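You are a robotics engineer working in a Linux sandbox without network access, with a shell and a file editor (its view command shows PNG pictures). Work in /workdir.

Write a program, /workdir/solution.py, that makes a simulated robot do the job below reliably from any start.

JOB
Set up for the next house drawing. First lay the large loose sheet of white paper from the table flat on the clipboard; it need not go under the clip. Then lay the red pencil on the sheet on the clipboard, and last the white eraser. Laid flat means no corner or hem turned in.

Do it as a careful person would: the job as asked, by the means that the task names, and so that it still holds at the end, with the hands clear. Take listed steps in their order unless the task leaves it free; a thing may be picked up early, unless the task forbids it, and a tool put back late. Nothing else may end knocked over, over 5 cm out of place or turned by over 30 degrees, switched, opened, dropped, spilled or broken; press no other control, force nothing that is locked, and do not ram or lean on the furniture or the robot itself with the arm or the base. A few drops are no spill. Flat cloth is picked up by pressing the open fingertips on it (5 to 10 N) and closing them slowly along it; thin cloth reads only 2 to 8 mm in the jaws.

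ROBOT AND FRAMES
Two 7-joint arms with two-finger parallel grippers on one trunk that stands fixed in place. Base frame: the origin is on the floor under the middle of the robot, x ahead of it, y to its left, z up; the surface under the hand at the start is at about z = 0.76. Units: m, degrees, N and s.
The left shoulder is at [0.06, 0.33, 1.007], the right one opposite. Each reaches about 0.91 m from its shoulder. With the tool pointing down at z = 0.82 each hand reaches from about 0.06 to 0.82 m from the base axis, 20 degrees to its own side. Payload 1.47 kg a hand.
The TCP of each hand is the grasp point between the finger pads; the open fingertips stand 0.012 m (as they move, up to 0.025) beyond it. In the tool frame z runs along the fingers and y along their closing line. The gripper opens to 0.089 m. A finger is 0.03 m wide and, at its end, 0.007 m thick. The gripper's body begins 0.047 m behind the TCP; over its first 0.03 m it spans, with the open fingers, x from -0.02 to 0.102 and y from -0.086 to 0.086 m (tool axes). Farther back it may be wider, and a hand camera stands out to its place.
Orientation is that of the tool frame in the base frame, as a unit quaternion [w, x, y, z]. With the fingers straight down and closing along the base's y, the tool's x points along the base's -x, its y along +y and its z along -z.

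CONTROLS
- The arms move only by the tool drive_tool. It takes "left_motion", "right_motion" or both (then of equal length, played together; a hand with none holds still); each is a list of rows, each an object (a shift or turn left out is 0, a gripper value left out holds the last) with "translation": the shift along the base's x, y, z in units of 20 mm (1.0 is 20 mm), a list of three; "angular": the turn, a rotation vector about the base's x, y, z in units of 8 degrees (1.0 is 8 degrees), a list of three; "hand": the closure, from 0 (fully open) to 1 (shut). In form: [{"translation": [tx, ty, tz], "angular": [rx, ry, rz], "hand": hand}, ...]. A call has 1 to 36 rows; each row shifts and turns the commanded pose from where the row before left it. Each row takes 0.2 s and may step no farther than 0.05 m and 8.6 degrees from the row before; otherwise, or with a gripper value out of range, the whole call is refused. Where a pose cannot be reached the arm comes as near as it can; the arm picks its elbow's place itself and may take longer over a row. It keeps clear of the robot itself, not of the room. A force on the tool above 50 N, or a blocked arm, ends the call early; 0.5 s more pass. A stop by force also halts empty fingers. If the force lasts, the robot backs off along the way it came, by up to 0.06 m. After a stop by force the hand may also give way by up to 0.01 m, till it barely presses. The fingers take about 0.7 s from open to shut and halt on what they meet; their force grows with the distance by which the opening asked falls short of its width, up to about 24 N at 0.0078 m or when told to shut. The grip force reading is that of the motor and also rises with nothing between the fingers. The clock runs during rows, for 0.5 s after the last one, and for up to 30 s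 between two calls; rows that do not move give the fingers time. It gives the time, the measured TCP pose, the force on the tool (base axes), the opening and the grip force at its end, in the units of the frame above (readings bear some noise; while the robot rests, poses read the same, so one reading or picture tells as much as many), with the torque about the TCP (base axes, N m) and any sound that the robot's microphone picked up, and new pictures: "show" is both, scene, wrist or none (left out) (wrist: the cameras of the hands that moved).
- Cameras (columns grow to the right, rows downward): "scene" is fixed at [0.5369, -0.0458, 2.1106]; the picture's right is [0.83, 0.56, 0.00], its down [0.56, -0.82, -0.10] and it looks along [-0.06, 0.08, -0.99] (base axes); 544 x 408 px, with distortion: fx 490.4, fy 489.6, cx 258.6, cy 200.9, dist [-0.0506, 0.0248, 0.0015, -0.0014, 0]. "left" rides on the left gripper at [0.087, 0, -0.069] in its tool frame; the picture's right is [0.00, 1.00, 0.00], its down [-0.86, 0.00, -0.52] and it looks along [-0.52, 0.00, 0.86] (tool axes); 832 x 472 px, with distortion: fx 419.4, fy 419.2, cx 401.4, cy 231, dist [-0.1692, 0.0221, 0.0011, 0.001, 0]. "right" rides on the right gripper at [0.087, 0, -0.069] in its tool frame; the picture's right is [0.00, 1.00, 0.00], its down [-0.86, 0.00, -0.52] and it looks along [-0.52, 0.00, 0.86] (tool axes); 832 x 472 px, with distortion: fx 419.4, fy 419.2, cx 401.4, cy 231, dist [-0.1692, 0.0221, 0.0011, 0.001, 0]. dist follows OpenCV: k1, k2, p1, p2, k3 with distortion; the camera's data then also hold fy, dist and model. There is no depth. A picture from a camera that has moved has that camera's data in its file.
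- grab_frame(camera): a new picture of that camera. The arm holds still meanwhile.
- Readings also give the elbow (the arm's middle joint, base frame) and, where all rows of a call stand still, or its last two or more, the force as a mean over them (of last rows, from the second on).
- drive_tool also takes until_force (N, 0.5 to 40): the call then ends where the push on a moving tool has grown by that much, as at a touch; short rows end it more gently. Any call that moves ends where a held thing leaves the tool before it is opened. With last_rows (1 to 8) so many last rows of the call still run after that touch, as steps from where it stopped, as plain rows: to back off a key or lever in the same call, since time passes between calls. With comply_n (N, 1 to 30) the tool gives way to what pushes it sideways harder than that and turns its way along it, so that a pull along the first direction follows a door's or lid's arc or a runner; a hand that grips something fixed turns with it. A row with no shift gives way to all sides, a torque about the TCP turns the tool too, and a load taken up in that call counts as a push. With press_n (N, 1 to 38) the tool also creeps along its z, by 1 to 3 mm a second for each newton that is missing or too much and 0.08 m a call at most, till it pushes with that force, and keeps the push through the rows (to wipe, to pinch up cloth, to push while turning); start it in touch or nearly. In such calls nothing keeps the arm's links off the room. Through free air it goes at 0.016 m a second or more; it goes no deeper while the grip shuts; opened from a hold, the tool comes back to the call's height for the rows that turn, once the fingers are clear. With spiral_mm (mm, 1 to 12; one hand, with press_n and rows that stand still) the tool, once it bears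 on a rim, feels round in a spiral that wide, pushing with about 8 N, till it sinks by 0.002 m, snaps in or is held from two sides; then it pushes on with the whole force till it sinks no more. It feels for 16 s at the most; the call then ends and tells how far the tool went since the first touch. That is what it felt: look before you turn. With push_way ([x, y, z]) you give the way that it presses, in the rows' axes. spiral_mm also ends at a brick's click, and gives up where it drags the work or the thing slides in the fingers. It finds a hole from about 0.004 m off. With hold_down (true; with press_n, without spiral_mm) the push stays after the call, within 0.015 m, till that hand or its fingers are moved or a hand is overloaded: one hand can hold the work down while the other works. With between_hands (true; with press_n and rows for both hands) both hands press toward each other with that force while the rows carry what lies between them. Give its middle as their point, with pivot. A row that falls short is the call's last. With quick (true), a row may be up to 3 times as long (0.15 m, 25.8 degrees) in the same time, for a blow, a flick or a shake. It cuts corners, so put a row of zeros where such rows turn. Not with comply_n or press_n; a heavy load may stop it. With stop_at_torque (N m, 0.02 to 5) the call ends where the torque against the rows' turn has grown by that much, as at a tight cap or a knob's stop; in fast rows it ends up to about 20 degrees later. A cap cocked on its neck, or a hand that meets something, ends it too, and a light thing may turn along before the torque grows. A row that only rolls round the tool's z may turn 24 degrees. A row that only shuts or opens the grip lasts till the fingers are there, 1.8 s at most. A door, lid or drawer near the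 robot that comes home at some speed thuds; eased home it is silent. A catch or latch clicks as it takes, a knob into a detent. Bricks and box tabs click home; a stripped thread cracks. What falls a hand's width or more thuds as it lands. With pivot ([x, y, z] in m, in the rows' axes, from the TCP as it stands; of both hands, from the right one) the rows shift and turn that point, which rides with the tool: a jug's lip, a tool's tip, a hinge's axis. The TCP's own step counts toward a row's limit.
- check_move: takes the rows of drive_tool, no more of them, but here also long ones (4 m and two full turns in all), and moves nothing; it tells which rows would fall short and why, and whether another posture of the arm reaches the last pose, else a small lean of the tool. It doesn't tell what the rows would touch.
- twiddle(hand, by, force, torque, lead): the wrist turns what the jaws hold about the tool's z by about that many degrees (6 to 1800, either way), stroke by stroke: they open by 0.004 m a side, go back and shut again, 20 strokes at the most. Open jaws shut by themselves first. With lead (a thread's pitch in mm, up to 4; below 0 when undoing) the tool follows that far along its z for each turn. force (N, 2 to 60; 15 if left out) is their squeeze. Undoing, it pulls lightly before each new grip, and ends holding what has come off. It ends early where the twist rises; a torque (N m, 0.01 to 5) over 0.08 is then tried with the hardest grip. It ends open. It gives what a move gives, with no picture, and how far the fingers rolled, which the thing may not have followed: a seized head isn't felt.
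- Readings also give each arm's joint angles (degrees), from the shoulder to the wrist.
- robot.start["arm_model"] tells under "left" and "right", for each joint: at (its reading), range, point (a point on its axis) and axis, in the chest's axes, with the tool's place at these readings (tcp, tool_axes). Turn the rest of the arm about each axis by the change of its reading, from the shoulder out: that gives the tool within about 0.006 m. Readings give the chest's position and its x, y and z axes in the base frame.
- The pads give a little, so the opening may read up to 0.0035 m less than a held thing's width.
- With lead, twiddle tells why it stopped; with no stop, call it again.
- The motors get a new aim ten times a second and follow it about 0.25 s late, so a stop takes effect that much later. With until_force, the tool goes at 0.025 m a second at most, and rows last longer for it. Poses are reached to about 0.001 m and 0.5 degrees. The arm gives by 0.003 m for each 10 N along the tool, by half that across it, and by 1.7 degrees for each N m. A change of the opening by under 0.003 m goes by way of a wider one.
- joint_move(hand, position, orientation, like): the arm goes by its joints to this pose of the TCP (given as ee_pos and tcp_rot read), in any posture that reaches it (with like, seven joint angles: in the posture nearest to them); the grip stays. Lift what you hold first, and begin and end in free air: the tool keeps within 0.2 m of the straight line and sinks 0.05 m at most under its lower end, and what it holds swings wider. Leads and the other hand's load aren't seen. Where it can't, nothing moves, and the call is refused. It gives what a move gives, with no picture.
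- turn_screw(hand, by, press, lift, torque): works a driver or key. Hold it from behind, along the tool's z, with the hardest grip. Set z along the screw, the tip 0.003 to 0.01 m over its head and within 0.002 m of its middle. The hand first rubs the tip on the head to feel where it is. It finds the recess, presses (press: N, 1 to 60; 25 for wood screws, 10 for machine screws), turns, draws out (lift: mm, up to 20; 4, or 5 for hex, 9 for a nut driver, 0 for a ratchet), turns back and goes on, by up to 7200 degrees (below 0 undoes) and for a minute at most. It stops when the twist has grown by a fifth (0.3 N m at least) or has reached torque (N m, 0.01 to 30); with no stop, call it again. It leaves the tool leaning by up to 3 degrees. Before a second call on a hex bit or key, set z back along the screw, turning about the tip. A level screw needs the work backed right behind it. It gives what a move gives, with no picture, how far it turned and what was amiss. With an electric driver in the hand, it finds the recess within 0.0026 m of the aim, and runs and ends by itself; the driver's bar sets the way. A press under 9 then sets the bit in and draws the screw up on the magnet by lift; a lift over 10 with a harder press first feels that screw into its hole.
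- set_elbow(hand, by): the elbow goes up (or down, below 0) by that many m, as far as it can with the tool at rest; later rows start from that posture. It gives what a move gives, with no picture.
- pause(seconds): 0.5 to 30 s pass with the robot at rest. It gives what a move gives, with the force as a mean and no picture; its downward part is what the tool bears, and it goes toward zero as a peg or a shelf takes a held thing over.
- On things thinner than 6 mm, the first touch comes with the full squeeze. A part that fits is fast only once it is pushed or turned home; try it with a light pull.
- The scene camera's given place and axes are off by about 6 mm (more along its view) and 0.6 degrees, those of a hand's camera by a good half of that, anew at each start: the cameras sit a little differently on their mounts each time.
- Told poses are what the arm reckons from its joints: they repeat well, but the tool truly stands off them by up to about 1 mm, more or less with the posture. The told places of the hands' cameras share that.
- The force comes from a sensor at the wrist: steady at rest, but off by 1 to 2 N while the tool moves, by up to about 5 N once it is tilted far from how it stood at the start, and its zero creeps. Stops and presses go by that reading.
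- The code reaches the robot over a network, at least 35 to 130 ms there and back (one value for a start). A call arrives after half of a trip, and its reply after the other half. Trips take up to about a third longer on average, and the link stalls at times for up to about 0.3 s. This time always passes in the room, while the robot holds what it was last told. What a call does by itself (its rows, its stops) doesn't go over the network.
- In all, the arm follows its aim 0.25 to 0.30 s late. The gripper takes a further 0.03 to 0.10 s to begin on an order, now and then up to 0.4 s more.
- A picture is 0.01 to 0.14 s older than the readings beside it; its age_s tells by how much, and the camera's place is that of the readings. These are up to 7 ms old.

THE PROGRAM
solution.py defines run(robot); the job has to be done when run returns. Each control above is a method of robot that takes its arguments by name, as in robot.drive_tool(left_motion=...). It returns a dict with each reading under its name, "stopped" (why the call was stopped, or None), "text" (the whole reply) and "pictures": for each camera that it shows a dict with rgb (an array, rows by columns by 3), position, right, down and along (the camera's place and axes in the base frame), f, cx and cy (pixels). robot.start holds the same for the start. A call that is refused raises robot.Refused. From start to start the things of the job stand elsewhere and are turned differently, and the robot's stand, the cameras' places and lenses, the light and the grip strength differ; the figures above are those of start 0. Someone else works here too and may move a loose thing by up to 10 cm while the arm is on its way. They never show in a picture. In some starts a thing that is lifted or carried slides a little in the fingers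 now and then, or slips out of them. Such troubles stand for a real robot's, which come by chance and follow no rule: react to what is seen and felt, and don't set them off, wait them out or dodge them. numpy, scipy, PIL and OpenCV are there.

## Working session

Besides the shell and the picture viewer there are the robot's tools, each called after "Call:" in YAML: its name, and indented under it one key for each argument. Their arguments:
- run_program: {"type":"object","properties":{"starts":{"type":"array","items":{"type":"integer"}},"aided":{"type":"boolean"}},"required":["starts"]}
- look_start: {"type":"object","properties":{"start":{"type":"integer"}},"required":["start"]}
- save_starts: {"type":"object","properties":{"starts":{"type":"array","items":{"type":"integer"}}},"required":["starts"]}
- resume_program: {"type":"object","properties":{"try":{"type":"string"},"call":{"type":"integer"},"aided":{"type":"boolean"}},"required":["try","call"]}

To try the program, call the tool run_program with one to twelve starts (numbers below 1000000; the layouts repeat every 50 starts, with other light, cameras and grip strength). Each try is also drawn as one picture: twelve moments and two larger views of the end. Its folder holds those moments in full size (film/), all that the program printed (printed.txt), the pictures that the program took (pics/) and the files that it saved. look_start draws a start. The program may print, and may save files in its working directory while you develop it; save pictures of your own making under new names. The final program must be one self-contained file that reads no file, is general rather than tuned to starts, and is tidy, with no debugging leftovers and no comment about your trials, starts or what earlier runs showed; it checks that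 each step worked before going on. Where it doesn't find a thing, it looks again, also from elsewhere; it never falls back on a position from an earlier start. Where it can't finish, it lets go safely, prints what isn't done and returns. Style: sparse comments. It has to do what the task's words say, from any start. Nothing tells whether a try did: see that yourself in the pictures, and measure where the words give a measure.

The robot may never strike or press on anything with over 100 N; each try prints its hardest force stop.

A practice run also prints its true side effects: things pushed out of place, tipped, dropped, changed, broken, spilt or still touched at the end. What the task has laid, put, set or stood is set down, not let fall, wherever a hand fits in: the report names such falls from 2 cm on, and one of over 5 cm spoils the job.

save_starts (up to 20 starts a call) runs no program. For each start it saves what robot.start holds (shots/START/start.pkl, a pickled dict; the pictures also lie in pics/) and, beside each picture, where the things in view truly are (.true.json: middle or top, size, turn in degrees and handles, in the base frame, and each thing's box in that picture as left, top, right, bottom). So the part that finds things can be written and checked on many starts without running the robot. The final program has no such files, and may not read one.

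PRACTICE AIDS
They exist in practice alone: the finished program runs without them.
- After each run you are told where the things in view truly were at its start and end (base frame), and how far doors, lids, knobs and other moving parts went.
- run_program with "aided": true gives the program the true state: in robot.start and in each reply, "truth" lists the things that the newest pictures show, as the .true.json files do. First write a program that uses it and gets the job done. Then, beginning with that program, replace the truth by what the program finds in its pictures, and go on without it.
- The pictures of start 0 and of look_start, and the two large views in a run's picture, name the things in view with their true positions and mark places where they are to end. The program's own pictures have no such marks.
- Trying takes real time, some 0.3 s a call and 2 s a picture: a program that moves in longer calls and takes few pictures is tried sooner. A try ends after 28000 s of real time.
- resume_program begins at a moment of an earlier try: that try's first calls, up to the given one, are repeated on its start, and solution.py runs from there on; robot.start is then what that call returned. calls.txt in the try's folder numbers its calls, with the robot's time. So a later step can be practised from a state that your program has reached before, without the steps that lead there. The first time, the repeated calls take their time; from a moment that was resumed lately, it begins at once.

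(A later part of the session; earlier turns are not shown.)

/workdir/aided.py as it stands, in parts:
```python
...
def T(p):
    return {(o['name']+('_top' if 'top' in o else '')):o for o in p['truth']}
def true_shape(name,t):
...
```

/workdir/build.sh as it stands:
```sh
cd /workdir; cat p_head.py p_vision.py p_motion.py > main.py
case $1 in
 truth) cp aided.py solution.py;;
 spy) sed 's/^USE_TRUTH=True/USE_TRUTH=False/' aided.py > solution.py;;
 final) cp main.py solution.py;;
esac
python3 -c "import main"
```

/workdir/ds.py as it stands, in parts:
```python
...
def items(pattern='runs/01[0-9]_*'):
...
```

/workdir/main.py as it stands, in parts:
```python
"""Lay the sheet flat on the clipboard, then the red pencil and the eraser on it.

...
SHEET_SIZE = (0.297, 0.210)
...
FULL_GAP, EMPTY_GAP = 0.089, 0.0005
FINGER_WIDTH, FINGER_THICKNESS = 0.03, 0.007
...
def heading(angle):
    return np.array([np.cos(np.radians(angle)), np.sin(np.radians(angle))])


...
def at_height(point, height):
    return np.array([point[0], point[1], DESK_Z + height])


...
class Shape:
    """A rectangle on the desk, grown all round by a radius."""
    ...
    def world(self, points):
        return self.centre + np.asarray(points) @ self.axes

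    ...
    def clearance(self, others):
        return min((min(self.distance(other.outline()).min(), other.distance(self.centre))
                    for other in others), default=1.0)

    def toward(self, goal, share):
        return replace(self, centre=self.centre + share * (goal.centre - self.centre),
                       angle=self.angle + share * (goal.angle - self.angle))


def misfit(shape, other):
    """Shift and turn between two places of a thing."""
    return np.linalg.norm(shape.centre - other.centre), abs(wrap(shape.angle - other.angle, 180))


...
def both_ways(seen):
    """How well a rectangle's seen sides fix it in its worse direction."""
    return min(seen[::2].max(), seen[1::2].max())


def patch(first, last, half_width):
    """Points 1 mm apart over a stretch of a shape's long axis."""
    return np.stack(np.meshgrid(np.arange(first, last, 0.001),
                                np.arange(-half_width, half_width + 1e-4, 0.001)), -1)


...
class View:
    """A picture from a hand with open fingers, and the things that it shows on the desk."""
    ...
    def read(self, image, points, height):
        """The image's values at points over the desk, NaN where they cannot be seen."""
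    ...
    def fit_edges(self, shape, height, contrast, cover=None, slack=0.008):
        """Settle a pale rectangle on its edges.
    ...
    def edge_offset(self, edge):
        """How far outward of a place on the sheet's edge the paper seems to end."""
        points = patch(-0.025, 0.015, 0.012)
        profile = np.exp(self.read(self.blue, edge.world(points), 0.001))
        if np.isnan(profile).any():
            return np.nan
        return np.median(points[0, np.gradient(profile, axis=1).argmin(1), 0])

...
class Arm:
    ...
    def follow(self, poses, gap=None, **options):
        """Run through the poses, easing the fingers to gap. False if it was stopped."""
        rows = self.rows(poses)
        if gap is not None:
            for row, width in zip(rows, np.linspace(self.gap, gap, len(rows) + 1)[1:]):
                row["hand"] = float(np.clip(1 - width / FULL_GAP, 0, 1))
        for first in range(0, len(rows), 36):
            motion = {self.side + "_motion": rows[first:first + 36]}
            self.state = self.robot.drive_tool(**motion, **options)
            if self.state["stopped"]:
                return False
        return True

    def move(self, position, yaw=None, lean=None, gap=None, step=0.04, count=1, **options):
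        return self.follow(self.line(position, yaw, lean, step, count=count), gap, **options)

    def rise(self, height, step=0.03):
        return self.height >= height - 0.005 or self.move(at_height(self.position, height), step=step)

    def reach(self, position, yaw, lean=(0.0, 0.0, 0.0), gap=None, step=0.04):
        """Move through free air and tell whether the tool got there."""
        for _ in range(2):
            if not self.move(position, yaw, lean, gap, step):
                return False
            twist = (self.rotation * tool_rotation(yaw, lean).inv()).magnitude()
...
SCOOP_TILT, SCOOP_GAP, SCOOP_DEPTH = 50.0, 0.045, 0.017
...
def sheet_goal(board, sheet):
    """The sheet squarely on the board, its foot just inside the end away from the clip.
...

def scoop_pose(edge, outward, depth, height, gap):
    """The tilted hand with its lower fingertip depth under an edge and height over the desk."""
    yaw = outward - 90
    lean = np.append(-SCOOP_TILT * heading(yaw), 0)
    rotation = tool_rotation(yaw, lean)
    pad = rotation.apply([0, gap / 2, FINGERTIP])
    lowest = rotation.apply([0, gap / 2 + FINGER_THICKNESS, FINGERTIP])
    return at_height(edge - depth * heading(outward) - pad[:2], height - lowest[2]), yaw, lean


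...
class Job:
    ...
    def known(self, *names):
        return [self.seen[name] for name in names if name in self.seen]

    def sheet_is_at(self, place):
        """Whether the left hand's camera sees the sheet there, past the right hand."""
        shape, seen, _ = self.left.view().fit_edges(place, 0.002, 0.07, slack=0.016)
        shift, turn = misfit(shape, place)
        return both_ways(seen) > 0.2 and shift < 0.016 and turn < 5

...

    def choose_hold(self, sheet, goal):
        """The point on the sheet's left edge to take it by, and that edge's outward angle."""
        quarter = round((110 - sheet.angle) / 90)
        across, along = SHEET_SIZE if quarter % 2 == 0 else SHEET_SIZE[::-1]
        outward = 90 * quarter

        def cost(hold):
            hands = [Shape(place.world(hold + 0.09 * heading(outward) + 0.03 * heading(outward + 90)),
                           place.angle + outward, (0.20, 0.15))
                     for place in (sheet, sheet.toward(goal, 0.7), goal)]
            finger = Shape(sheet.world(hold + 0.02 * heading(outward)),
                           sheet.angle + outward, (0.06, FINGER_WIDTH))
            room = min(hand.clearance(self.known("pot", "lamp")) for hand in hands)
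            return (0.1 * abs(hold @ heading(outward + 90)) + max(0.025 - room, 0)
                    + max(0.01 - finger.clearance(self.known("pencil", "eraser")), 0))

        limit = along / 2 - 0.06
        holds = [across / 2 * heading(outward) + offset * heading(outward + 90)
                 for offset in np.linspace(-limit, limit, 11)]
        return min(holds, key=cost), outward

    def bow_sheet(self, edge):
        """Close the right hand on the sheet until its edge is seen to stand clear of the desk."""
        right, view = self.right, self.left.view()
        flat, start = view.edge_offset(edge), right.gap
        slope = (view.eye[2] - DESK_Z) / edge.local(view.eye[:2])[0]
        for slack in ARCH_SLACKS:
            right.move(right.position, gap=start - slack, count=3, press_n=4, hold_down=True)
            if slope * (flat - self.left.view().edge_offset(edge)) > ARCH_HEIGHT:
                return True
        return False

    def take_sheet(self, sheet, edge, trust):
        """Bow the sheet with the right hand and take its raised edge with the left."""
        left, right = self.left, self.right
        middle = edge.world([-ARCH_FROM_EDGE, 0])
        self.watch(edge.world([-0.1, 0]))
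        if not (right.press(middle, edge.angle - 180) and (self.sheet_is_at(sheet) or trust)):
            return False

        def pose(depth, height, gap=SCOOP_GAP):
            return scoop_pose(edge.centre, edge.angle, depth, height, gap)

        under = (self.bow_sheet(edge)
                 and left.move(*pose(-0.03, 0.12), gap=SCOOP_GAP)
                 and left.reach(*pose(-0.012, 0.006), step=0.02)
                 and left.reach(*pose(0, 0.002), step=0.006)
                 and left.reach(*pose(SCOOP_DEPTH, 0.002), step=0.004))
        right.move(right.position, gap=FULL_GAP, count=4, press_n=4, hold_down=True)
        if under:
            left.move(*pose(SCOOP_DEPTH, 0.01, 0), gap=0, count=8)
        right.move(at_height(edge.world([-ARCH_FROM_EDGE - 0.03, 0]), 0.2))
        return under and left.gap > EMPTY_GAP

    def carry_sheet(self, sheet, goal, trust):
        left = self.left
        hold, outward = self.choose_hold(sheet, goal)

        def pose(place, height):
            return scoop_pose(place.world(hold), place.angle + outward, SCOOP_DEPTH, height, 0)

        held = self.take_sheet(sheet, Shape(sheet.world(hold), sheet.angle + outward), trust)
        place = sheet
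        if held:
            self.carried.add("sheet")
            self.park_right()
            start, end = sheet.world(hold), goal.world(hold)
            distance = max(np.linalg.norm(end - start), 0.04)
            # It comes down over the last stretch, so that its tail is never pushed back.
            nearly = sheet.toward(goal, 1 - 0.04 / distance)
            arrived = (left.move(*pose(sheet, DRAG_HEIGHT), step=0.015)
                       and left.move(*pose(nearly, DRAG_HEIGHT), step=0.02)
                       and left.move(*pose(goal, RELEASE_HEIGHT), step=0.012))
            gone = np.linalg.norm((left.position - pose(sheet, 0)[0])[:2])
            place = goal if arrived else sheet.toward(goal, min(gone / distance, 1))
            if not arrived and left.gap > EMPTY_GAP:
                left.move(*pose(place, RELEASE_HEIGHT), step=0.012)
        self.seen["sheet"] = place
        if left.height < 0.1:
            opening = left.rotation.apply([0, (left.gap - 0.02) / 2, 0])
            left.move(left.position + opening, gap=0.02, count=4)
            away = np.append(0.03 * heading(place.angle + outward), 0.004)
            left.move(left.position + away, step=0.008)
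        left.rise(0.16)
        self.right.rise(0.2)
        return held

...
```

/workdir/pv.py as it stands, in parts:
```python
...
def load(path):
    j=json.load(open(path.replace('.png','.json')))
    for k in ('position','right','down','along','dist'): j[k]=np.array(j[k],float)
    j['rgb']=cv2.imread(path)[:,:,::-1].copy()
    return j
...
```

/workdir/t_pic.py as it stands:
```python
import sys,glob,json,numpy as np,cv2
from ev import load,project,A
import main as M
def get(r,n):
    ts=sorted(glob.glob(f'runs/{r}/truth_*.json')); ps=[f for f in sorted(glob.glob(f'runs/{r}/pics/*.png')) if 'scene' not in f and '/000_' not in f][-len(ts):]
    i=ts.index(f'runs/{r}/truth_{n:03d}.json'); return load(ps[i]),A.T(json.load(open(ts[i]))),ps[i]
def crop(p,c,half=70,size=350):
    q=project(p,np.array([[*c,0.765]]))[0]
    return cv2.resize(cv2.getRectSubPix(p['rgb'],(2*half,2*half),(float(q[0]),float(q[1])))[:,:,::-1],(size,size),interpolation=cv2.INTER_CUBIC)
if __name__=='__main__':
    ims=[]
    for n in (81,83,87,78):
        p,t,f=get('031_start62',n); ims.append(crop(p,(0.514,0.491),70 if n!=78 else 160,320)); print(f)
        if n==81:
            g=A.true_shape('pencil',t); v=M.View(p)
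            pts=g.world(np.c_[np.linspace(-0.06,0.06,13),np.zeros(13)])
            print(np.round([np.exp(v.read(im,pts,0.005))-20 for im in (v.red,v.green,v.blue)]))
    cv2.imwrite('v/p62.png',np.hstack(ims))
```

View /workdir/v/last.png

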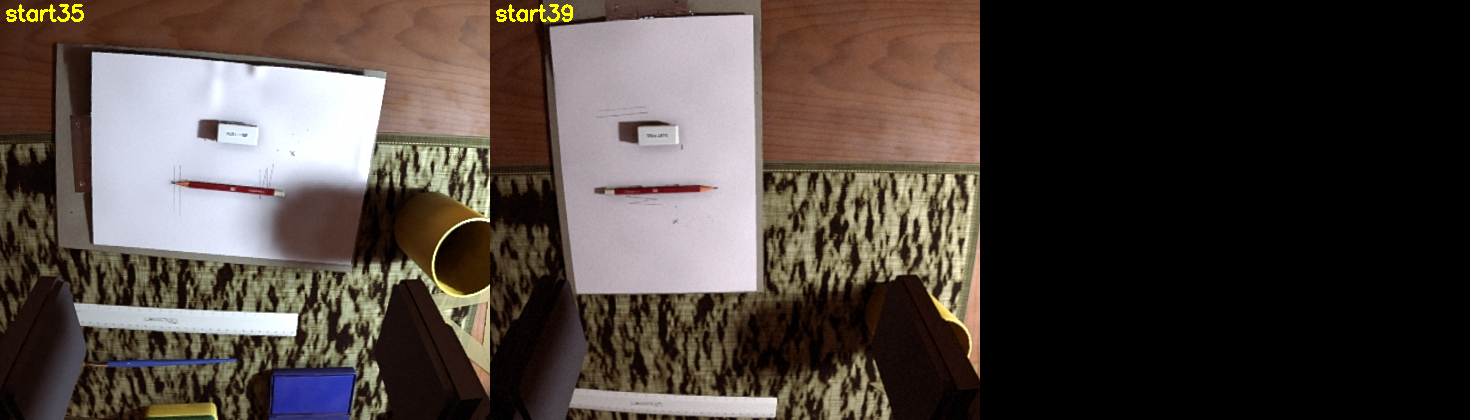

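```bash
cd /workdir && cat > bowstat.py <<'E'
import glob,re,numpy as np,sys
rows=[]
for d in sorted(glob.glob('runs/0[23][0-9]_*')+glob.glob('runs/0[4-9][0-9]_*')):
    if d[5:8]<(sys.argv[1] if len(sys.argv)>1 else '029'): continue
    try: L=open(d+'/log.txt').read().splitlines()
    except: continue
    sheet=None; cur=None
    for l in L:
        m=re.search(r'\?  sheet \[\s*(\S+)\s+(\S+?)\s*\] (\S+)',l)
        if m: sheet=(float(m[1]),float(m[2]),float(m[3]))
        m=re.search(r'take_sheet/press r p\[(.*?), (.*?),',l)
        if m:
            a=sheet[2]; q=round((110-a)/90); out=a+90*q
            side=np.array([np.cos(np.radians(out+90)),np.sin(np.radians(out+90))])
            cur=dict(run=d[5:],off=float((np.array([float(m[1]),float(m[2])])-sheet[:2])@side),edge='short' if q%2==0 else 'long',e=[],got=None); rows.append(cur)
        m=re.search(r'edge_offset (\S+) slope (\S+)',l)
        if m: cur['e'].append(float(m[1])); cur['s']=float(m[2])
        m=re.search(r'take_sheet l p.* g(0\.00\d*|0\.0) ',l)
        if m: cur['got']=float(m[1])
for r in sorted(rows,key=lambda r:(r['edge'],abs(r['off']))):
    if r['e']: print(r['run'].ljust(14),r['edge'],'%.3f'%r['off'],'flat',r['e'][0],[round(1000*r['s']*(r['e'][0]-x)) for x in r['e'][1:]],r['got'])
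E
python3 bowstat.py
```

```text
032_start55    long -0.000 flat 0.01 [17] 0.0016
029_start10    long -0.000 flat 0.008 [17] 0.0016
030_start17    long -0.000 flat -0.012 [22] 0.0017
031_start62    long 0.000 flat -0.002 [20] 0.0015
030_start11    long -0.000 flat 0.009 [18] 0.0017
033_start122   long -0.000 flat -0.002 [21] 0.0015
029_start28    long -0.000 flat 0.0 [20] 0.0014
032_start62    long -0.000 flat -0.002 [18] 0.0015
036_start39    long -0.000 flat 0.014 [21] 0.0016
029_start21    long -0.000 flat 0.006 [21] 0.0015
029_start24    long -0.001 flat 0.004 [18] 0.0017
030_start22    long -0.001 flat 0.007 [20] 0.0015
030_start13    long -0.001 flat 0.001 [20] 0.0016
033_start114   long -0.001 flat -0.004 [19] 0.0015
033_start128   long -0.001 flat 0.003 [18] 0.0015
029_start9     long -0.001 flat 0.007 [17] 0.0017
032_start112   long -0.001 flat 0.005 [13] 0.0
031_start64    long -0.001 flat 0.007 [20] 0.0017
030_start15    long -0.001 flat -0.002 [22] 0.0016
032_start74    long -0.001 flat 0.004 [21] 0.0015
032_start112   long -0.001 flat 0.004 [18] 0.0016
029_start10    long -0.001 flat 0.009 [15] None
032_start71    long -0.001 flat 0.005 [21] 0.0015
031_start22    long -0.001 flat 0.007 [20] 0.0015
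033_start109   long -0.002 flat 0.003 [8, 13] 0.0015
029_start5     long -0.002 flat 0.007 [20] 0.0015
030_start19    long 0.016 flat -0.004 [18] 0.0017
030_start20    long 0.017 flat 0.005 [20] 0.0016
030_start16    long 0.017 flat 0.002 [18] 0.0016
033_start116   long 0.017 flat 0.009 [21] 0.0016
033_start116   long 0.017 flat 0.01 [19] 0.0
030_start16    long 0.018 flat 0.003 [19] None
033_start118   long 0.051 flat 0.009 [21] 0.0015
029_start6     long 0.052 flat 0.009 [16] 0.0015
029_start1     long 0.052 flat -0.001 [20] 0.0015
033_start106   long 0.052 flat 0.002 [18] 0.0015
033_start101   long 0.052 flat 0.004 [15] 0.0017
030_start18    long 0.052 flat 0.0 [16] 0.0016
031_start27    long 0.072 flat 0.003 [18] 0.0014
031_start50    short 0.000 flat 0.002 [11, 15] 0.0015
031_start29    short -0.001 flat -0.001 [18] 0.0017
031_start53    short -0.001 flat 0.0 [16] 0.0016
030_start8     short -0.002 flat -0.004 [15] 0.0016
031_start26    short 0.026 flat 0.0 [12, 0, 7] None
031_start26    short 0.026 flat 0.0 [12, 16] 0.0015
031_start26    short 0.026 flat 0.0 [14] 0.0
032_start76    short 0.027 flat -0.004 [19] 0.0015
036_start35    short 0.044 flat 0.005 [9, 11, 9] None
036_start35    short 0.045 flat 0.004 [9, 11, 14] 0.0016
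```

```bash
cd /workdir && grep -n -E "\?  sheet|edge_offset|take_sheet l|take_sheet/reach|>> scrap|take_sheet r" runs/033_start116/log.txt | cut -c1-140 | head -34; echo; grep -n -E "\?  sheet|edge_offset|take_sheet l|take_sheet/reach|>> scrap|take_sheet r" runs/032_start112/log.txt | cut -c1-140 | head -20; echo; grep -n -E "\?  sheet|>> scrap" runs/036_start39/log.txt | cut -c1-140 | head -20
```

```text
17:   ?  sheet [ 0.431 -0.343] 89.1 s0.99 err [ 1. -3.] -0.1
26:   ?  sheet_is_at True
34:   ?  sheet [ 0.433 -0.346] 174.1 s1.00 err [ 1. -3.] -0.3
41:      >> scrap paper sheet [0.433, -0.343, 0.76]  0.76 1.0
43:   ?  sheet_is_at True
45:   ?  edge_offset 0.0100 slope 1.91
48:   ?  edge_offset 0.0000 slope 1.91
49:39 69.5 lay_sheet/carry_sheet/take_sheet l p[0.4293, -0.2049, 0.9184] F[-0.1, 0.2, 1.1] g0.0452 ez1.23 j7 -175.0 J[0, 35, 56, 111]   
50:40 72.4 lay_sheet/carry_sheet/take_sheet/reach l p[0.4278, -0.2226, 0.8046] F[-0.2, 0.1, 1.1] g0.0452 ez1.14 j7 -162.9 J[2, 57, 55, 110] 
51:41 73.6 lay_sheet/carry_sheet/take_sheet/reach l p[0.4261, -0.2352, 0.8008] F[-0.3, 0.3, 0.9] g0.0452 ez1.13 j7 -158.1 J[4, 59, 54, 108] 
52:42 75.2 lay_sheet/carry_sheet/take_sheet/reach l p[0.4254, -0.2517, 0.8015] F[-0.2, 0.1, 0.9] g0.0452 ez1.12 j7 -152.4 J[6, 61, 53, 104] 
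53:43 76.6 lay_sheet/carry_sheet/take_sheet r p[0.4111, -0.3894, 0.7735] F[-0.7, 0.4, 3.9] g0.0872 ez1.30 j7 -104.9 J[61, 7, -68, 152]   
54:44 78.8 lay_sheet/carry_sheet/take_sheet l p[0.4255, -0.2378, 0.792] F[0.2, -0.1, 1.4] g0.0 ez1.12 j7 -153.1 J[4, 61, 54, 107]   
55:45 80.8 lay_sheet/carry_sheet/take_sheet r p[0.4062, -0.4189, 0.9586] F[0.1, 0.2, -0.2] g0.0868 ez1.27 j7 -75.1 J[41, -33, -48, 138]   
64:   ?  sheet [ 0.434 -0.346] 173.4 s1.00 err [ 1. -4.] -0.3
72:   ?  sheet_is_at True
74:   ?  edge_offset 0.0090 slope 1.93
77:   ?  edge_offset -0.0020 slope 1.93
78:63 108.2 lay_sheet/carry_sheet/take_sheet l p[0.4326, -0.2051, 0.9196] F[0.1, 0.2, 1.4] g0.0452 ez1.20 j7 -154.7 J[-7, 44, 65, 112]   
79:64 110.8 lay_sheet/carry_sheet/take_sheet/reach l p[0.4304, -0.2227, 0.8037] F[0.0, 0.1, 1.3] g0.0452 ez1.13 j7 -153.7 J[0, 60, 56, 109] 
80:65 112.8 lay_sheet/carry_sheet/take_sheet/reach l p[0.4299, -0.2348, 0.801] F[-0.1, 0.4, 1.1] g0.0452 ez1.12 j7 -153.1 J[2, 61, 55, 107] 
81:66 114.4 lay_sheet/carry_sheet/take_sheet/reach l p[0.427, -0.2528, 0.8014] F[0.0, 0.4, 1.2] g0.0452 ez1.12 j7 -151.9 J[6, 61, 54, 103]  
82:      >> scrap paper sheet [0.433, -0.343, 0.764]  0.786 0.99
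83:67 115.8 lay_sheet/carry_sheet/take_sheet r p[0.4121, -0.3885, 0.7733] F[0.1, 0.1, 0.4] g0.0888 ez1.30 j7 -105.2 J[61, 7, -68, 152]   
84:68 117.9 lay_sheet/carry_sheet/take_sheet l p[0.4288, -0.2381, 0.7923] F[-1.3, -2.2, 1.1] g0.0016 ez1.12 j7 -152.7 J[3, 62, 54, 106]   
85:69 119.8 lay_sheet/carry_sheet/take_sheet r p[0.4073, -0.4192, 0.9573] F[0.4, 0.4, 0.2] g0.0888 ez1.27 j7 -74.0 J[42, -34, -49, 138]   
86:      >> scrap paper sheet [0.434, -0.339, 0.764]  0.789 1.0
89:      >> scrap paper sheet [0.435, -0.33, 0.777]  0.824 0.95
91:      >> scrap paper sheet [0.454, -0.025, 0.779]  0.824 0.95
93:      >> scrap paper sheet [0.456, 0.009, 0.768]  0.792 1.0
95:      >> scrap paper sheet [0.456, 0.004, 0.769]  0.792 1.0
97:      >> scrap paper sheet [0.457, 0.005, 0.764]  0.771 1.0
103:   ?  sheet [0.454 0.006] 174.8 s0.88 err [-2.  1.] -0.1
159:   ?  sheet [0.454 0.006] 174.8 s0.88 err [-2.  1.] -0.2

20:   ?  sheet [ 0.429 -0.241] 89.4 s0.98 err [-1. -1.] 0.1
29:   ?  sheet_is_at True
37:   ?  sheet [ 0.428 -0.242] 179.2 s1.00 err [-1. -1.] -0.0
45:   ?  sheet_is_at True
47:   ?  edge_offset 0.0050 slope 2.21
50:   ?  edge_offset -0.0010 slope 2.21
51:42 78.2 lay_sheet/carry_sheet/take_sheet l p[0.4292, -0.1019, 0.9195] F[0.4, 0.5, 0.2] g0.0447 ez1.20 j7 -143.5 J[145, -45, -100, 131]   
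52:43 80.0 lay_sheet/carry_sheet/take_sheet/reach l p[0.4311, -0.1198, 0.8044] F[0.0, 0.1, -0.4] g0.0447 ez1.15 j7 -147.9 J[161, -56, -119, 
53:44 81.3 lay_sheet/carry_sheet/take_sheet/reach l p[0.4288, -0.1321, 0.8013] F[0.0, 0.1, -0.4] g0.0447 ez1.14 j7 -147.1 J[164, -56, -121, 
54:45 82.9 lay_sheet/carry_sheet/take_sheet/reach l p[0.4293, -0.1483, 0.8011] F[0.0, 0.3, 0.1] g0.0447 ez1.15 j7 -146.1 J[168, -56, -122, 1
55:46 84.3 lay_sheet/carry_sheet/take_sheet r p[0.4276, -0.2866, 0.774] F[-0.8, -0.4, 5.2] g0.0871 ez1.30 j7 -87.2 J[37, 5, -29, 149]   
56:47 86.5 lay_sheet/carry_sheet/take_sheet l p[0.4289, -0.1346, 0.7915] F[0.1, 0.3, -0.2] g0.0 ez1.14 j7 -147.1 J[165, -57, -122, 126]   
57:48 88.2 lay_sheet/carry_sheet/take_sheet r p[0.427, -0.3177, 0.9585] F[-0.3, 0.3, 0.8] g0.0863 ez1.30 j7 -77.8 J[32, -22, -28, 137]   
66:   ?  sheet [ 0.431 -0.241] -0.3 s1.00 err [-0. -1.] 0.1
74:   ?  sheet_is_at True
76:   ?  edge_offset 0.0040 slope 2.21
79:   ?  edge_offset -0.0040 slope 2.21
80:66 115.9 lay_sheet/carry_sheet/take_sheet l p[0.4319, -0.1008, 0.9191] F[0.3, 0.3, -0.3] g0.0452 ez1.21 j7 -143.8 J[145, -45, -101, 131] 
81:67 117.8 lay_sheet/carry_sheet/take_sheet/reach l p[0.431, -0.1183, 0.8043] F[-0.2, 0.3, -0.3] g0.0452 ez1.15 j7 -148.2 J[161, -56, -119,
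82:68 119.0 lay_sheet/carry_sheet/take_sheet/reach l p[0.4316, -0.1307, 0.8012] F[-0.2, 0.4, -0.1] g0.0452 ez1.15 j7 -147.5 J[164, -56, -121

17:   ?  sheet [ 0.433 -0.348] 89.9 s0.98 err [ 3. -8.] 0.6
24:      >> scrap paper sheet [0.431, -0.379, 0.76]  0.76 1.0
26:   ?  sheet_is_at True
28:      >> scrap paper sheet [0.442, -0.385, 0.76]  0.76 1.0
34:   ?  sheet [ 0.445 -0.392] 1.9 s1.00 err [ 3. -7.] 0.3
41:   ?  sheet_is_at False
47:   ?  sheet [ 0.445 -0.392] 1.8 s1.00 err [ 3. -7.] 0.4
54:   ?  sheet_is_at False
60:   ?  sheet [ 0.445 -0.392] 1.8 s1.00 err [ 3. -7.] 0.5
67:   ?  sheet_is_at False
71:      >> scrap paper sheet [0.444, -0.386, 0.764]  0.783 0.99
81:      >> scrap paper sheet [0.443, -0.381, 0.765]  0.792 0.99
84:      >> scrap paper sheet [0.444, -0.372, 0.778]  0.827 0.94
86:      >> scrap paper sheet [0.444, -0.093, 0.78]  0.827 0.95
88:      >> scrap paper sheet [0.444, -0.059, 0.769]  0.796 0.99
90:      >> scrap paper sheet [0.444, -0.063, 0.77]  0.796 1.0
92:      >> scrap paper sheet [0.443, -0.061, 0.764]  0.772 1.0
98:   ?  sheet [ 0.442 -0.058] 0.9 s0.97 err [-1.  4.] -0.0
105:      >> scrap paper sheet [0.446, -0.073, 0.764]  0.772 1.0
111:   ?  sheet [ 0.445 -0.069] 1.4 s0.96 err [-1.  4.] 0.1
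```

```bash
cd /workdir && sed -n 33,42p runs/036_start39/log.txt | cut -c1-120; cat > t_at.py <<'E'
from t_pic import *
import re
L=open('runs/036_start39/log.txt').read().splitlines()
for i,l in enumerate(L):
    if 'sheet_is_at False' in l:
        n=int(L[i-1].split()[0]); p,t,f=get('036_start39',n); v=M.View(p)
        place=M.Shape(np.array([0.445,-0.392]),1.8,M.SHEET_SIZE)
        for slack in (0.016,0.022):
            s,seen,hid=v.fit_edges(place,0.002,0.07,slack=slack); print(n,slack,np.round(M.misfit(s,place),4),seen.round(2),hid.round(2))
cv2.imwrite('v/at.png',p['rgb'][:,:,::-1])
E
python3 t_at.py
```

```text
26 lay_sheet/locate/look/view grab_frame {'camera': 'right'}
   ?  sheet [ 0.445 -0.392] 1.9 s1.00 err [ 3. -7.] 0.3
27 49.7 lay_sheet/carry_sheet/take_sheet/press/reach r p[0.4451, -0.437, 0.9092] F[-0.1, -0.4, -0.3] g0.0888 ez1.25 j7 -
28 50.7 lay_sheet/carry_sheet/take_sheet/press/reach r p[0.4468, -0.4361, 0.8303] F[-0.2, 0.4, 0.0] g0.0888 ez1.24 j7 -7
29 53.5 lay_sheet/carry_sheet/take_sheet/press/touch r p[0.447, -0.4363, 0.7904] F[0.0, 0.2, 0.1] g0.0888 ez1.24 j7 -69.
30 55.4 lay_sheet/carry_sheet/take_sheet/press/touch r p[0.4473, -0.4365, 0.7736] F[0.0, -0.2, 0.9] g0.0888 ez1.23 j7 -6
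31 56.5 lay_sheet/carry_sheet/take_sheet/press r p[0.4474, -0.4365, 0.7734] F[-0.5, 0.0, 4.7] g0.0888 ez1.23 j7 -67.5 J[
32 lay_sheet/carry_sheet/take_sheet/spy_at/sheet_is_at/view grab_frame {'camera': 'left'}
   ?  sheet_is_at False
33 58.6 lay_sheet/carry_sheet/rise r p[0.4465, -0.4357, 0.9584] F[-0.4, 0.0, 0.0] g0.0888 ez1.25 j7 -76.5 J[62, -39, -66
32 0.016 [0.0129 0.3242] [0.64 0.71 1.   0.11] [0.36 0.29 0.   0.  ]
32 0.022 [0.019  0.4043] [0.64 0.71 1.   0.39] [0.36 0.29 0.   0.  ]
42 0.016 [0.0179 0.2962] [0.64 0.71 1.   0.11] [0.36 0.29 0.   0.  ]
42 0.022 [0.019  0.3601] [0.64 0.71 1.   0.43] [0.36 0.29 0.   0.  ]
52 0.016 [0.0178 0.2889] [0.64 0.71 1.   0.11] [0.36 0.29 0.   0.  ]
52 0.022 [0.0188 0.3822] [0.64 0.71 1.   0.43] [0.36 0.29 0.   0.  ]
```

View /workdir/v/at.png

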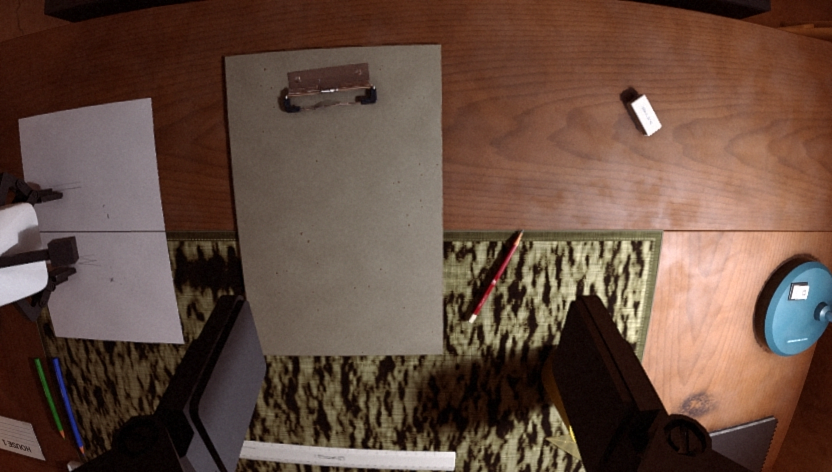

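```bash
cd /workdir && cat > t_at.py <<'E'
from t_pic import *
import re,glob
from dataclasses import replace
res={0.016:[],0.022:[],0.026:[]}
for d in sorted(glob.glob('runs/03[0-6]_*')):
    try: L=open(d+'/log.txt').read().splitlines()
    except: continue
    for i,l in enumerate(L):
        m=re.search(r'\?  sheet \[\s*(\S+)\s+(\S+?)\s*\] (\S+)',l)
        if m: place=M.Shape(np.array([float(m[1]),float(m[2])]),float(m[3]),M.SHEET_SIZE)
        if '?  sheet_is_at' in l and 'take_sheet' in L[i-1]:
            p,t,f=get(d[5:],int(L[i-1].split()[0])); v=M.View(p)
            for slack in res:
                def at(pl):
                    s,seen,hid=v.fit_edges(pl,0.002,0.07,slack=slack); sh,tu=M.misfit(s,pl)
                    return M.both_ways(seen)>0.2 and sh<slack+0.002*(slack>0.016) and tu<5
                res[slack].append((at(place),np.mean([at(replace(place,centre=place.centre+0.05*M.heading(a))) for a in range(0,360,45)])))
for k,r in res.items(): print(k,len(r),np.mean(r,0))
E
python3 t_at.py
```

```text
0.016 42 [0.95238095 0.10119048]
0.022 42 [1.         0.08333333]
0.026 42 [1.         0.08928571]
```

```bash
cd /workdir && python3 - <<'E'
def edit(f,reps):
    s=open(f).read()
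    for a,b in reps:
        assert s.count(a)==1,a
        s=s.replace(a,b)
    open(f,'w').write(s)
edit('p_vision.py',[("patch(-0.025, 0.015, 0.012)","patch(-0.025, 0.022, 0.012)")])
s=open('p_motion.py').read()
a=s.index("    def choose_hold(self"); b=s.index("    def bow_sheet(self")
s=s[:a]+'''    def choose_hold(self, sheet, goal, quarter):
        """Where along that edge to slip under the sheet and to grip it, and where to let it go."""
        half = SHEET_SIZE[1 - quarter % 2] / 2
        offsets = np.linspace(-1, 1, 13) * min(half - 0.035, 0.09)

        def hand_cost(hold, release):
            edges = [edge_of(place, quarter, hold) for place in (sheet, sheet.toward(release, 0.7), release)]
            hands = [Shape(edge.world([0.1, 0.025]), edge.angle, (0.22, 0.165)) for edge in edges]
            room = min(hand.clearance(self.known("pot", "lamp")) for hand in hands)
            return 0.1 * abs(hold) + 0.3 * misfit(release, goal)[0] + max(0.015 - room, 0)

        def finger_cost(entry, hold):
            edge = edge_of(sheet, quarter, (entry + hold) / 2)
            finger = Shape(edge.world([0.02, 0]), edge.angle, (0.06, FINGER_WIDTH + abs(hold - entry)))
            # Bowed close to one of its sides, the paper would dent.
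            return (0.02 * abs(hold - entry) + 0.3 * max(abs(entry) + 0.105 - half, 0)
                    + max(0.01 - finger.clearance(self.known("pencil", "eraser")), 0))

        aside = heading(edge_of(goal, quarter, 0).angle + 90)
        releases = [replace(goal, centre=goal.centre + shift * aside) for shift in (0, 0.015, 0.03)]
        plans = [(min(offsets, key=lambda entry: finger_cost(entry, hold)), hold,
                  min(releases, key=lambda release: hand_cost(hold, release))) for hold in offsets]
        return min(plans, key=lambda plan: finger_cost(*plan[:2]) + hand_cost(*plan[1:]))

'''+s[b:]
open('p_motion.py','w').write(s)
edit('p_motion.py',[
("slack=0.016)\n","slack=0.022)\n"),("shift < 0.016 and turn < 5","shift < 0.024 and turn < 5"),
('''def scoop_pose(edge, outward, depth, height, gap):
    """The tilted hand with its lower fingertip depth under an edge and height over the desk."""
    yaw = outward - 90
''','''def edge_of(sheet, quarter, offset):
    """A place along one of the sheet's four edges, facing outward."""
    turned = Shape(sheet.centre, sheet.angle + 90 * quarter)
    return replace(turned, centre=turned.world([SHEET_SIZE[quarter % 2] / 2, offset]))


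def scoop_pose(edge, depth, height, gap=SCOOP_GAP):
    """The tilted hand with its lower fingertip depth under an edge and height over the desk."""
    yaw = edge.angle - 90
'''),
("at_height(edge - depth * heading(outward) - pad[:2], height - lowest[2])","at_height(edge.world([-depth, 0]) - pad[:2], height - lowest[2])"),
("    def take_sheet(self, sheet, edge, trust):","    def take_sheet(self, sheet, edge, hold, trust):"),
('''            return False

        def pose(depth, height, gap=SCOOP_GAP):
            return scoop_pose(edge.centre, edge.angle, depth, height, gap)

        under = (self.bow_sheet(edge)
                 and left.move(*pose(-0.03, 0.12), gap=SCOOP_GAP)
                 and left.reach(*pose(-0.012, 0.006), step=0.02)
                 and left.reach(*pose(0, 0.002), step=0.006)
                 and left.reach(*pose(SCOOP_DEPTH, 0.002), step=0.004))
        right.move(right.position, gap=FULL_GAP, count=4, press_n=4, hold_down=True)
        if under:
            left.move(*pose(SCOOP_DEPTH, 0.01, 0), gap=0, count=8)
''','''            return False
        under = (self.bow_sheet(edge)
                 and left.move(*scoop_pose(edge, -0.03, 0.12), gap=SCOOP_GAP)
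                 and left.reach(*scoop_pose(edge, -0.012, 0.006), step=0.02)
                 and left.reach(*scoop_pose(edge, 0, 0.002), step=0.006)
                 and left.reach(*scoop_pose(edge, SCOOP_DEPTH, 0.002), step=0.004))
        right.move(right.position, gap=FULL_GAP, count=4, press_n=4, hold_down=True)
        if under:
            left.move(*scoop_pose(hold, SCOOP_DEPTH, 0.003), step=0.008)
            left.move(*scoop_pose(hold, SCOOP_DEPTH, 0.01, 0), gap=0, count=8)
'''),
('''        hold, outward = self.choose_hold(sheet, goal)

        def pose(place, height):
            return scoop_pose(place.world(hold), place.angle + outward, SCOOP_DEPTH, height, 0)

        held = self.take_sheet(sheet, Shape(sheet.world(hold), sheet.angle + outward), trust)
''','''        quarter = round((110 - sheet.angle) / 90)  # the edge that faces the left hand
        entry, hold, goal = self.choose_hold(sheet, goal, quarter)

        def pose(place, height):
            return scoop_pose(edge_of(place, quarter, hold), SCOOP_DEPTH, height, 0)

        held = self.take_sheet(sheet, edge_of(sheet, quarter, entry), edge_of(sheet, quarter, hold), trust)
'''),
('''            start, end = sheet.world(hold), goal.world(hold)
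            distance = max(np.linalg.norm(end - start), 0.04)
''','''            distance = max(np.linalg.norm(pose(goal, 0)[0] - pose(sheet, 0)[0]), 0.04)
'''),
("heading(place.angle + outward), 0.004)","heading(place.angle + 90 * quarter), 0.004)"),
])
E
sh build.sh spy; awk 'length>108{print FILENAME": "FNR": "length": "$0}' main.py
cat > t_hold.py <<'E'
import glob,json,numpy as np,time,types
import main as M, aided as A
from dataclasses import replace
seen=set()
for d in sorted(glob.glob('runs/0[23][0-9]_*'))[::-1]:
    lay=int(d.split('start')[1])%50
    ts=sorted(glob.glob(d+'/truth_*.json'))[:6]
    if lay in seen or not ts: continue
    t={}
    for f in ts[::-1]: t.update(A.T(json.load(open(f))))
    j=M.Job.__new__(M.Job); j.seen={n:s for n in M.THINGS if (s:=A.true_shape(n,t))}
    if 'sheet' not in j.seen or 'clipboard' not in j.seen: continue
    seen.add(lay)
    sheet=j.seen['sheet']; goal=M.sheet_goal(j.seen['clipboard'],sheet)
    if abs(goal.angle-sheet.angle)>22: sheet=replace(sheet,angle=goal.angle,centre=sheet.centre-[0,0.03])
    q=round((110-sheet.angle)/90); t0=time.time()
    e,h,r=j.choose_hold(sheet,goal,q)
    print(lay,'short' if q%2==0 else 'long','entry %.3f hold %.3f aside %.3f'%(e,h,M.misfit(r,goal)[0]),'%.2fs'%(time.time()-t0))
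E
python3 t_hold.py | sort -n
```

```text
main.py: 784: 109:             edges = [edge_of(place, quarter, hold) for place in (sheet, sheet.toward(release, 0.7), release)]
0 short entry 0.000 hold 0.000 aside 0.000 0.05s
1 long entry 0.030 hold 0.060 aside 0.000 0.06s
2 short entry 0.000 hold 0.000 aside 0.000 0.05s
3 short entry 0.000 hold 0.000 aside 0.000 0.06s
4 short entry 0.012 hold 0.035 aside 0.000 0.06s
5 long entry 0.000 hold 0.000 aside 0.000 0.06s
6 long entry 0.030 hold 0.075 aside 0.000 0.06s
7 long entry 0.030 hold 0.060 aside 0.000 0.05s
8 short entry 0.000 hold 0.000 aside 0.000 0.05s
9 long entry 0.000 hold 0.000 aside 0.000 0.05s
10 long entry 0.000 hold 0.000 aside 0.000 0.06s
11 long entry 0.000 hold 0.000 aside 0.000 0.05s
12 long entry 0.000 hold 0.000 aside 0.000 0.05s
13 long entry 0.000 hold 0.000 aside 0.000 0.06s
14 long entry 0.000 hold 0.000 aside 0.000 0.05s
15 long entry 0.000 hold 0.000 aside 0.000 0.05s
16 long entry 0.015 hold 0.015 aside 0.000 0.05s
17 long entry 0.000 hold 0.000 aside 0.000 0.06s
18 long entry 0.030 hold 0.060 aside 0.000 0.05s
19 long entry 0.030 hold 0.030 aside 0.000 0.05s
20 long entry 0.015 hold 0.015 aside 0.000 0.05s
21 long entry 0.000 hold 0.000 aside 0.000 0.06s
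22 long entry 0.000 hold 0.000 aside 0.000 0.06s
23 short entry 0.000 hold 0.000 aside 0.000 0.05s
24 long entry 0.000 hold 0.000 aside 0.000 0.06s
25 short entry 0.000 hold 0.000 aside 0.000 0.05s
26 short entry 0.000 hold 0.035 aside 0.000 0.05s
27 long entry 0.030 hold 0.060 aside 0.000 0.05s
28 long entry 0.000 hold 0.000 aside 0.000 0.05s
29 short entry 0.000 hold 0.000 aside 0.000 0.06s
35 short entry 0.000 hold 0.070 aside 0.000 0.06s
39 long entry 0.000 hold 0.000 aside 0.000 0.05s
```

```bash
cd /workdir && python3 - <<'E'
s=open('p_motion.py').read()
a='''            edges = [edge_of(place, quarter, hold) for place in (sheet, sheet.toward(release, 0.7), release)]
'''
b='''            edges = [edge_of(sheet.toward(release, share), quarter, hold) for share in (0, 0.7, 1)]
'''
assert a in s
open('p_motion.py','w').write(s.replace(a,b))
E
sh build.sh spy
```

```text
(no output)
```

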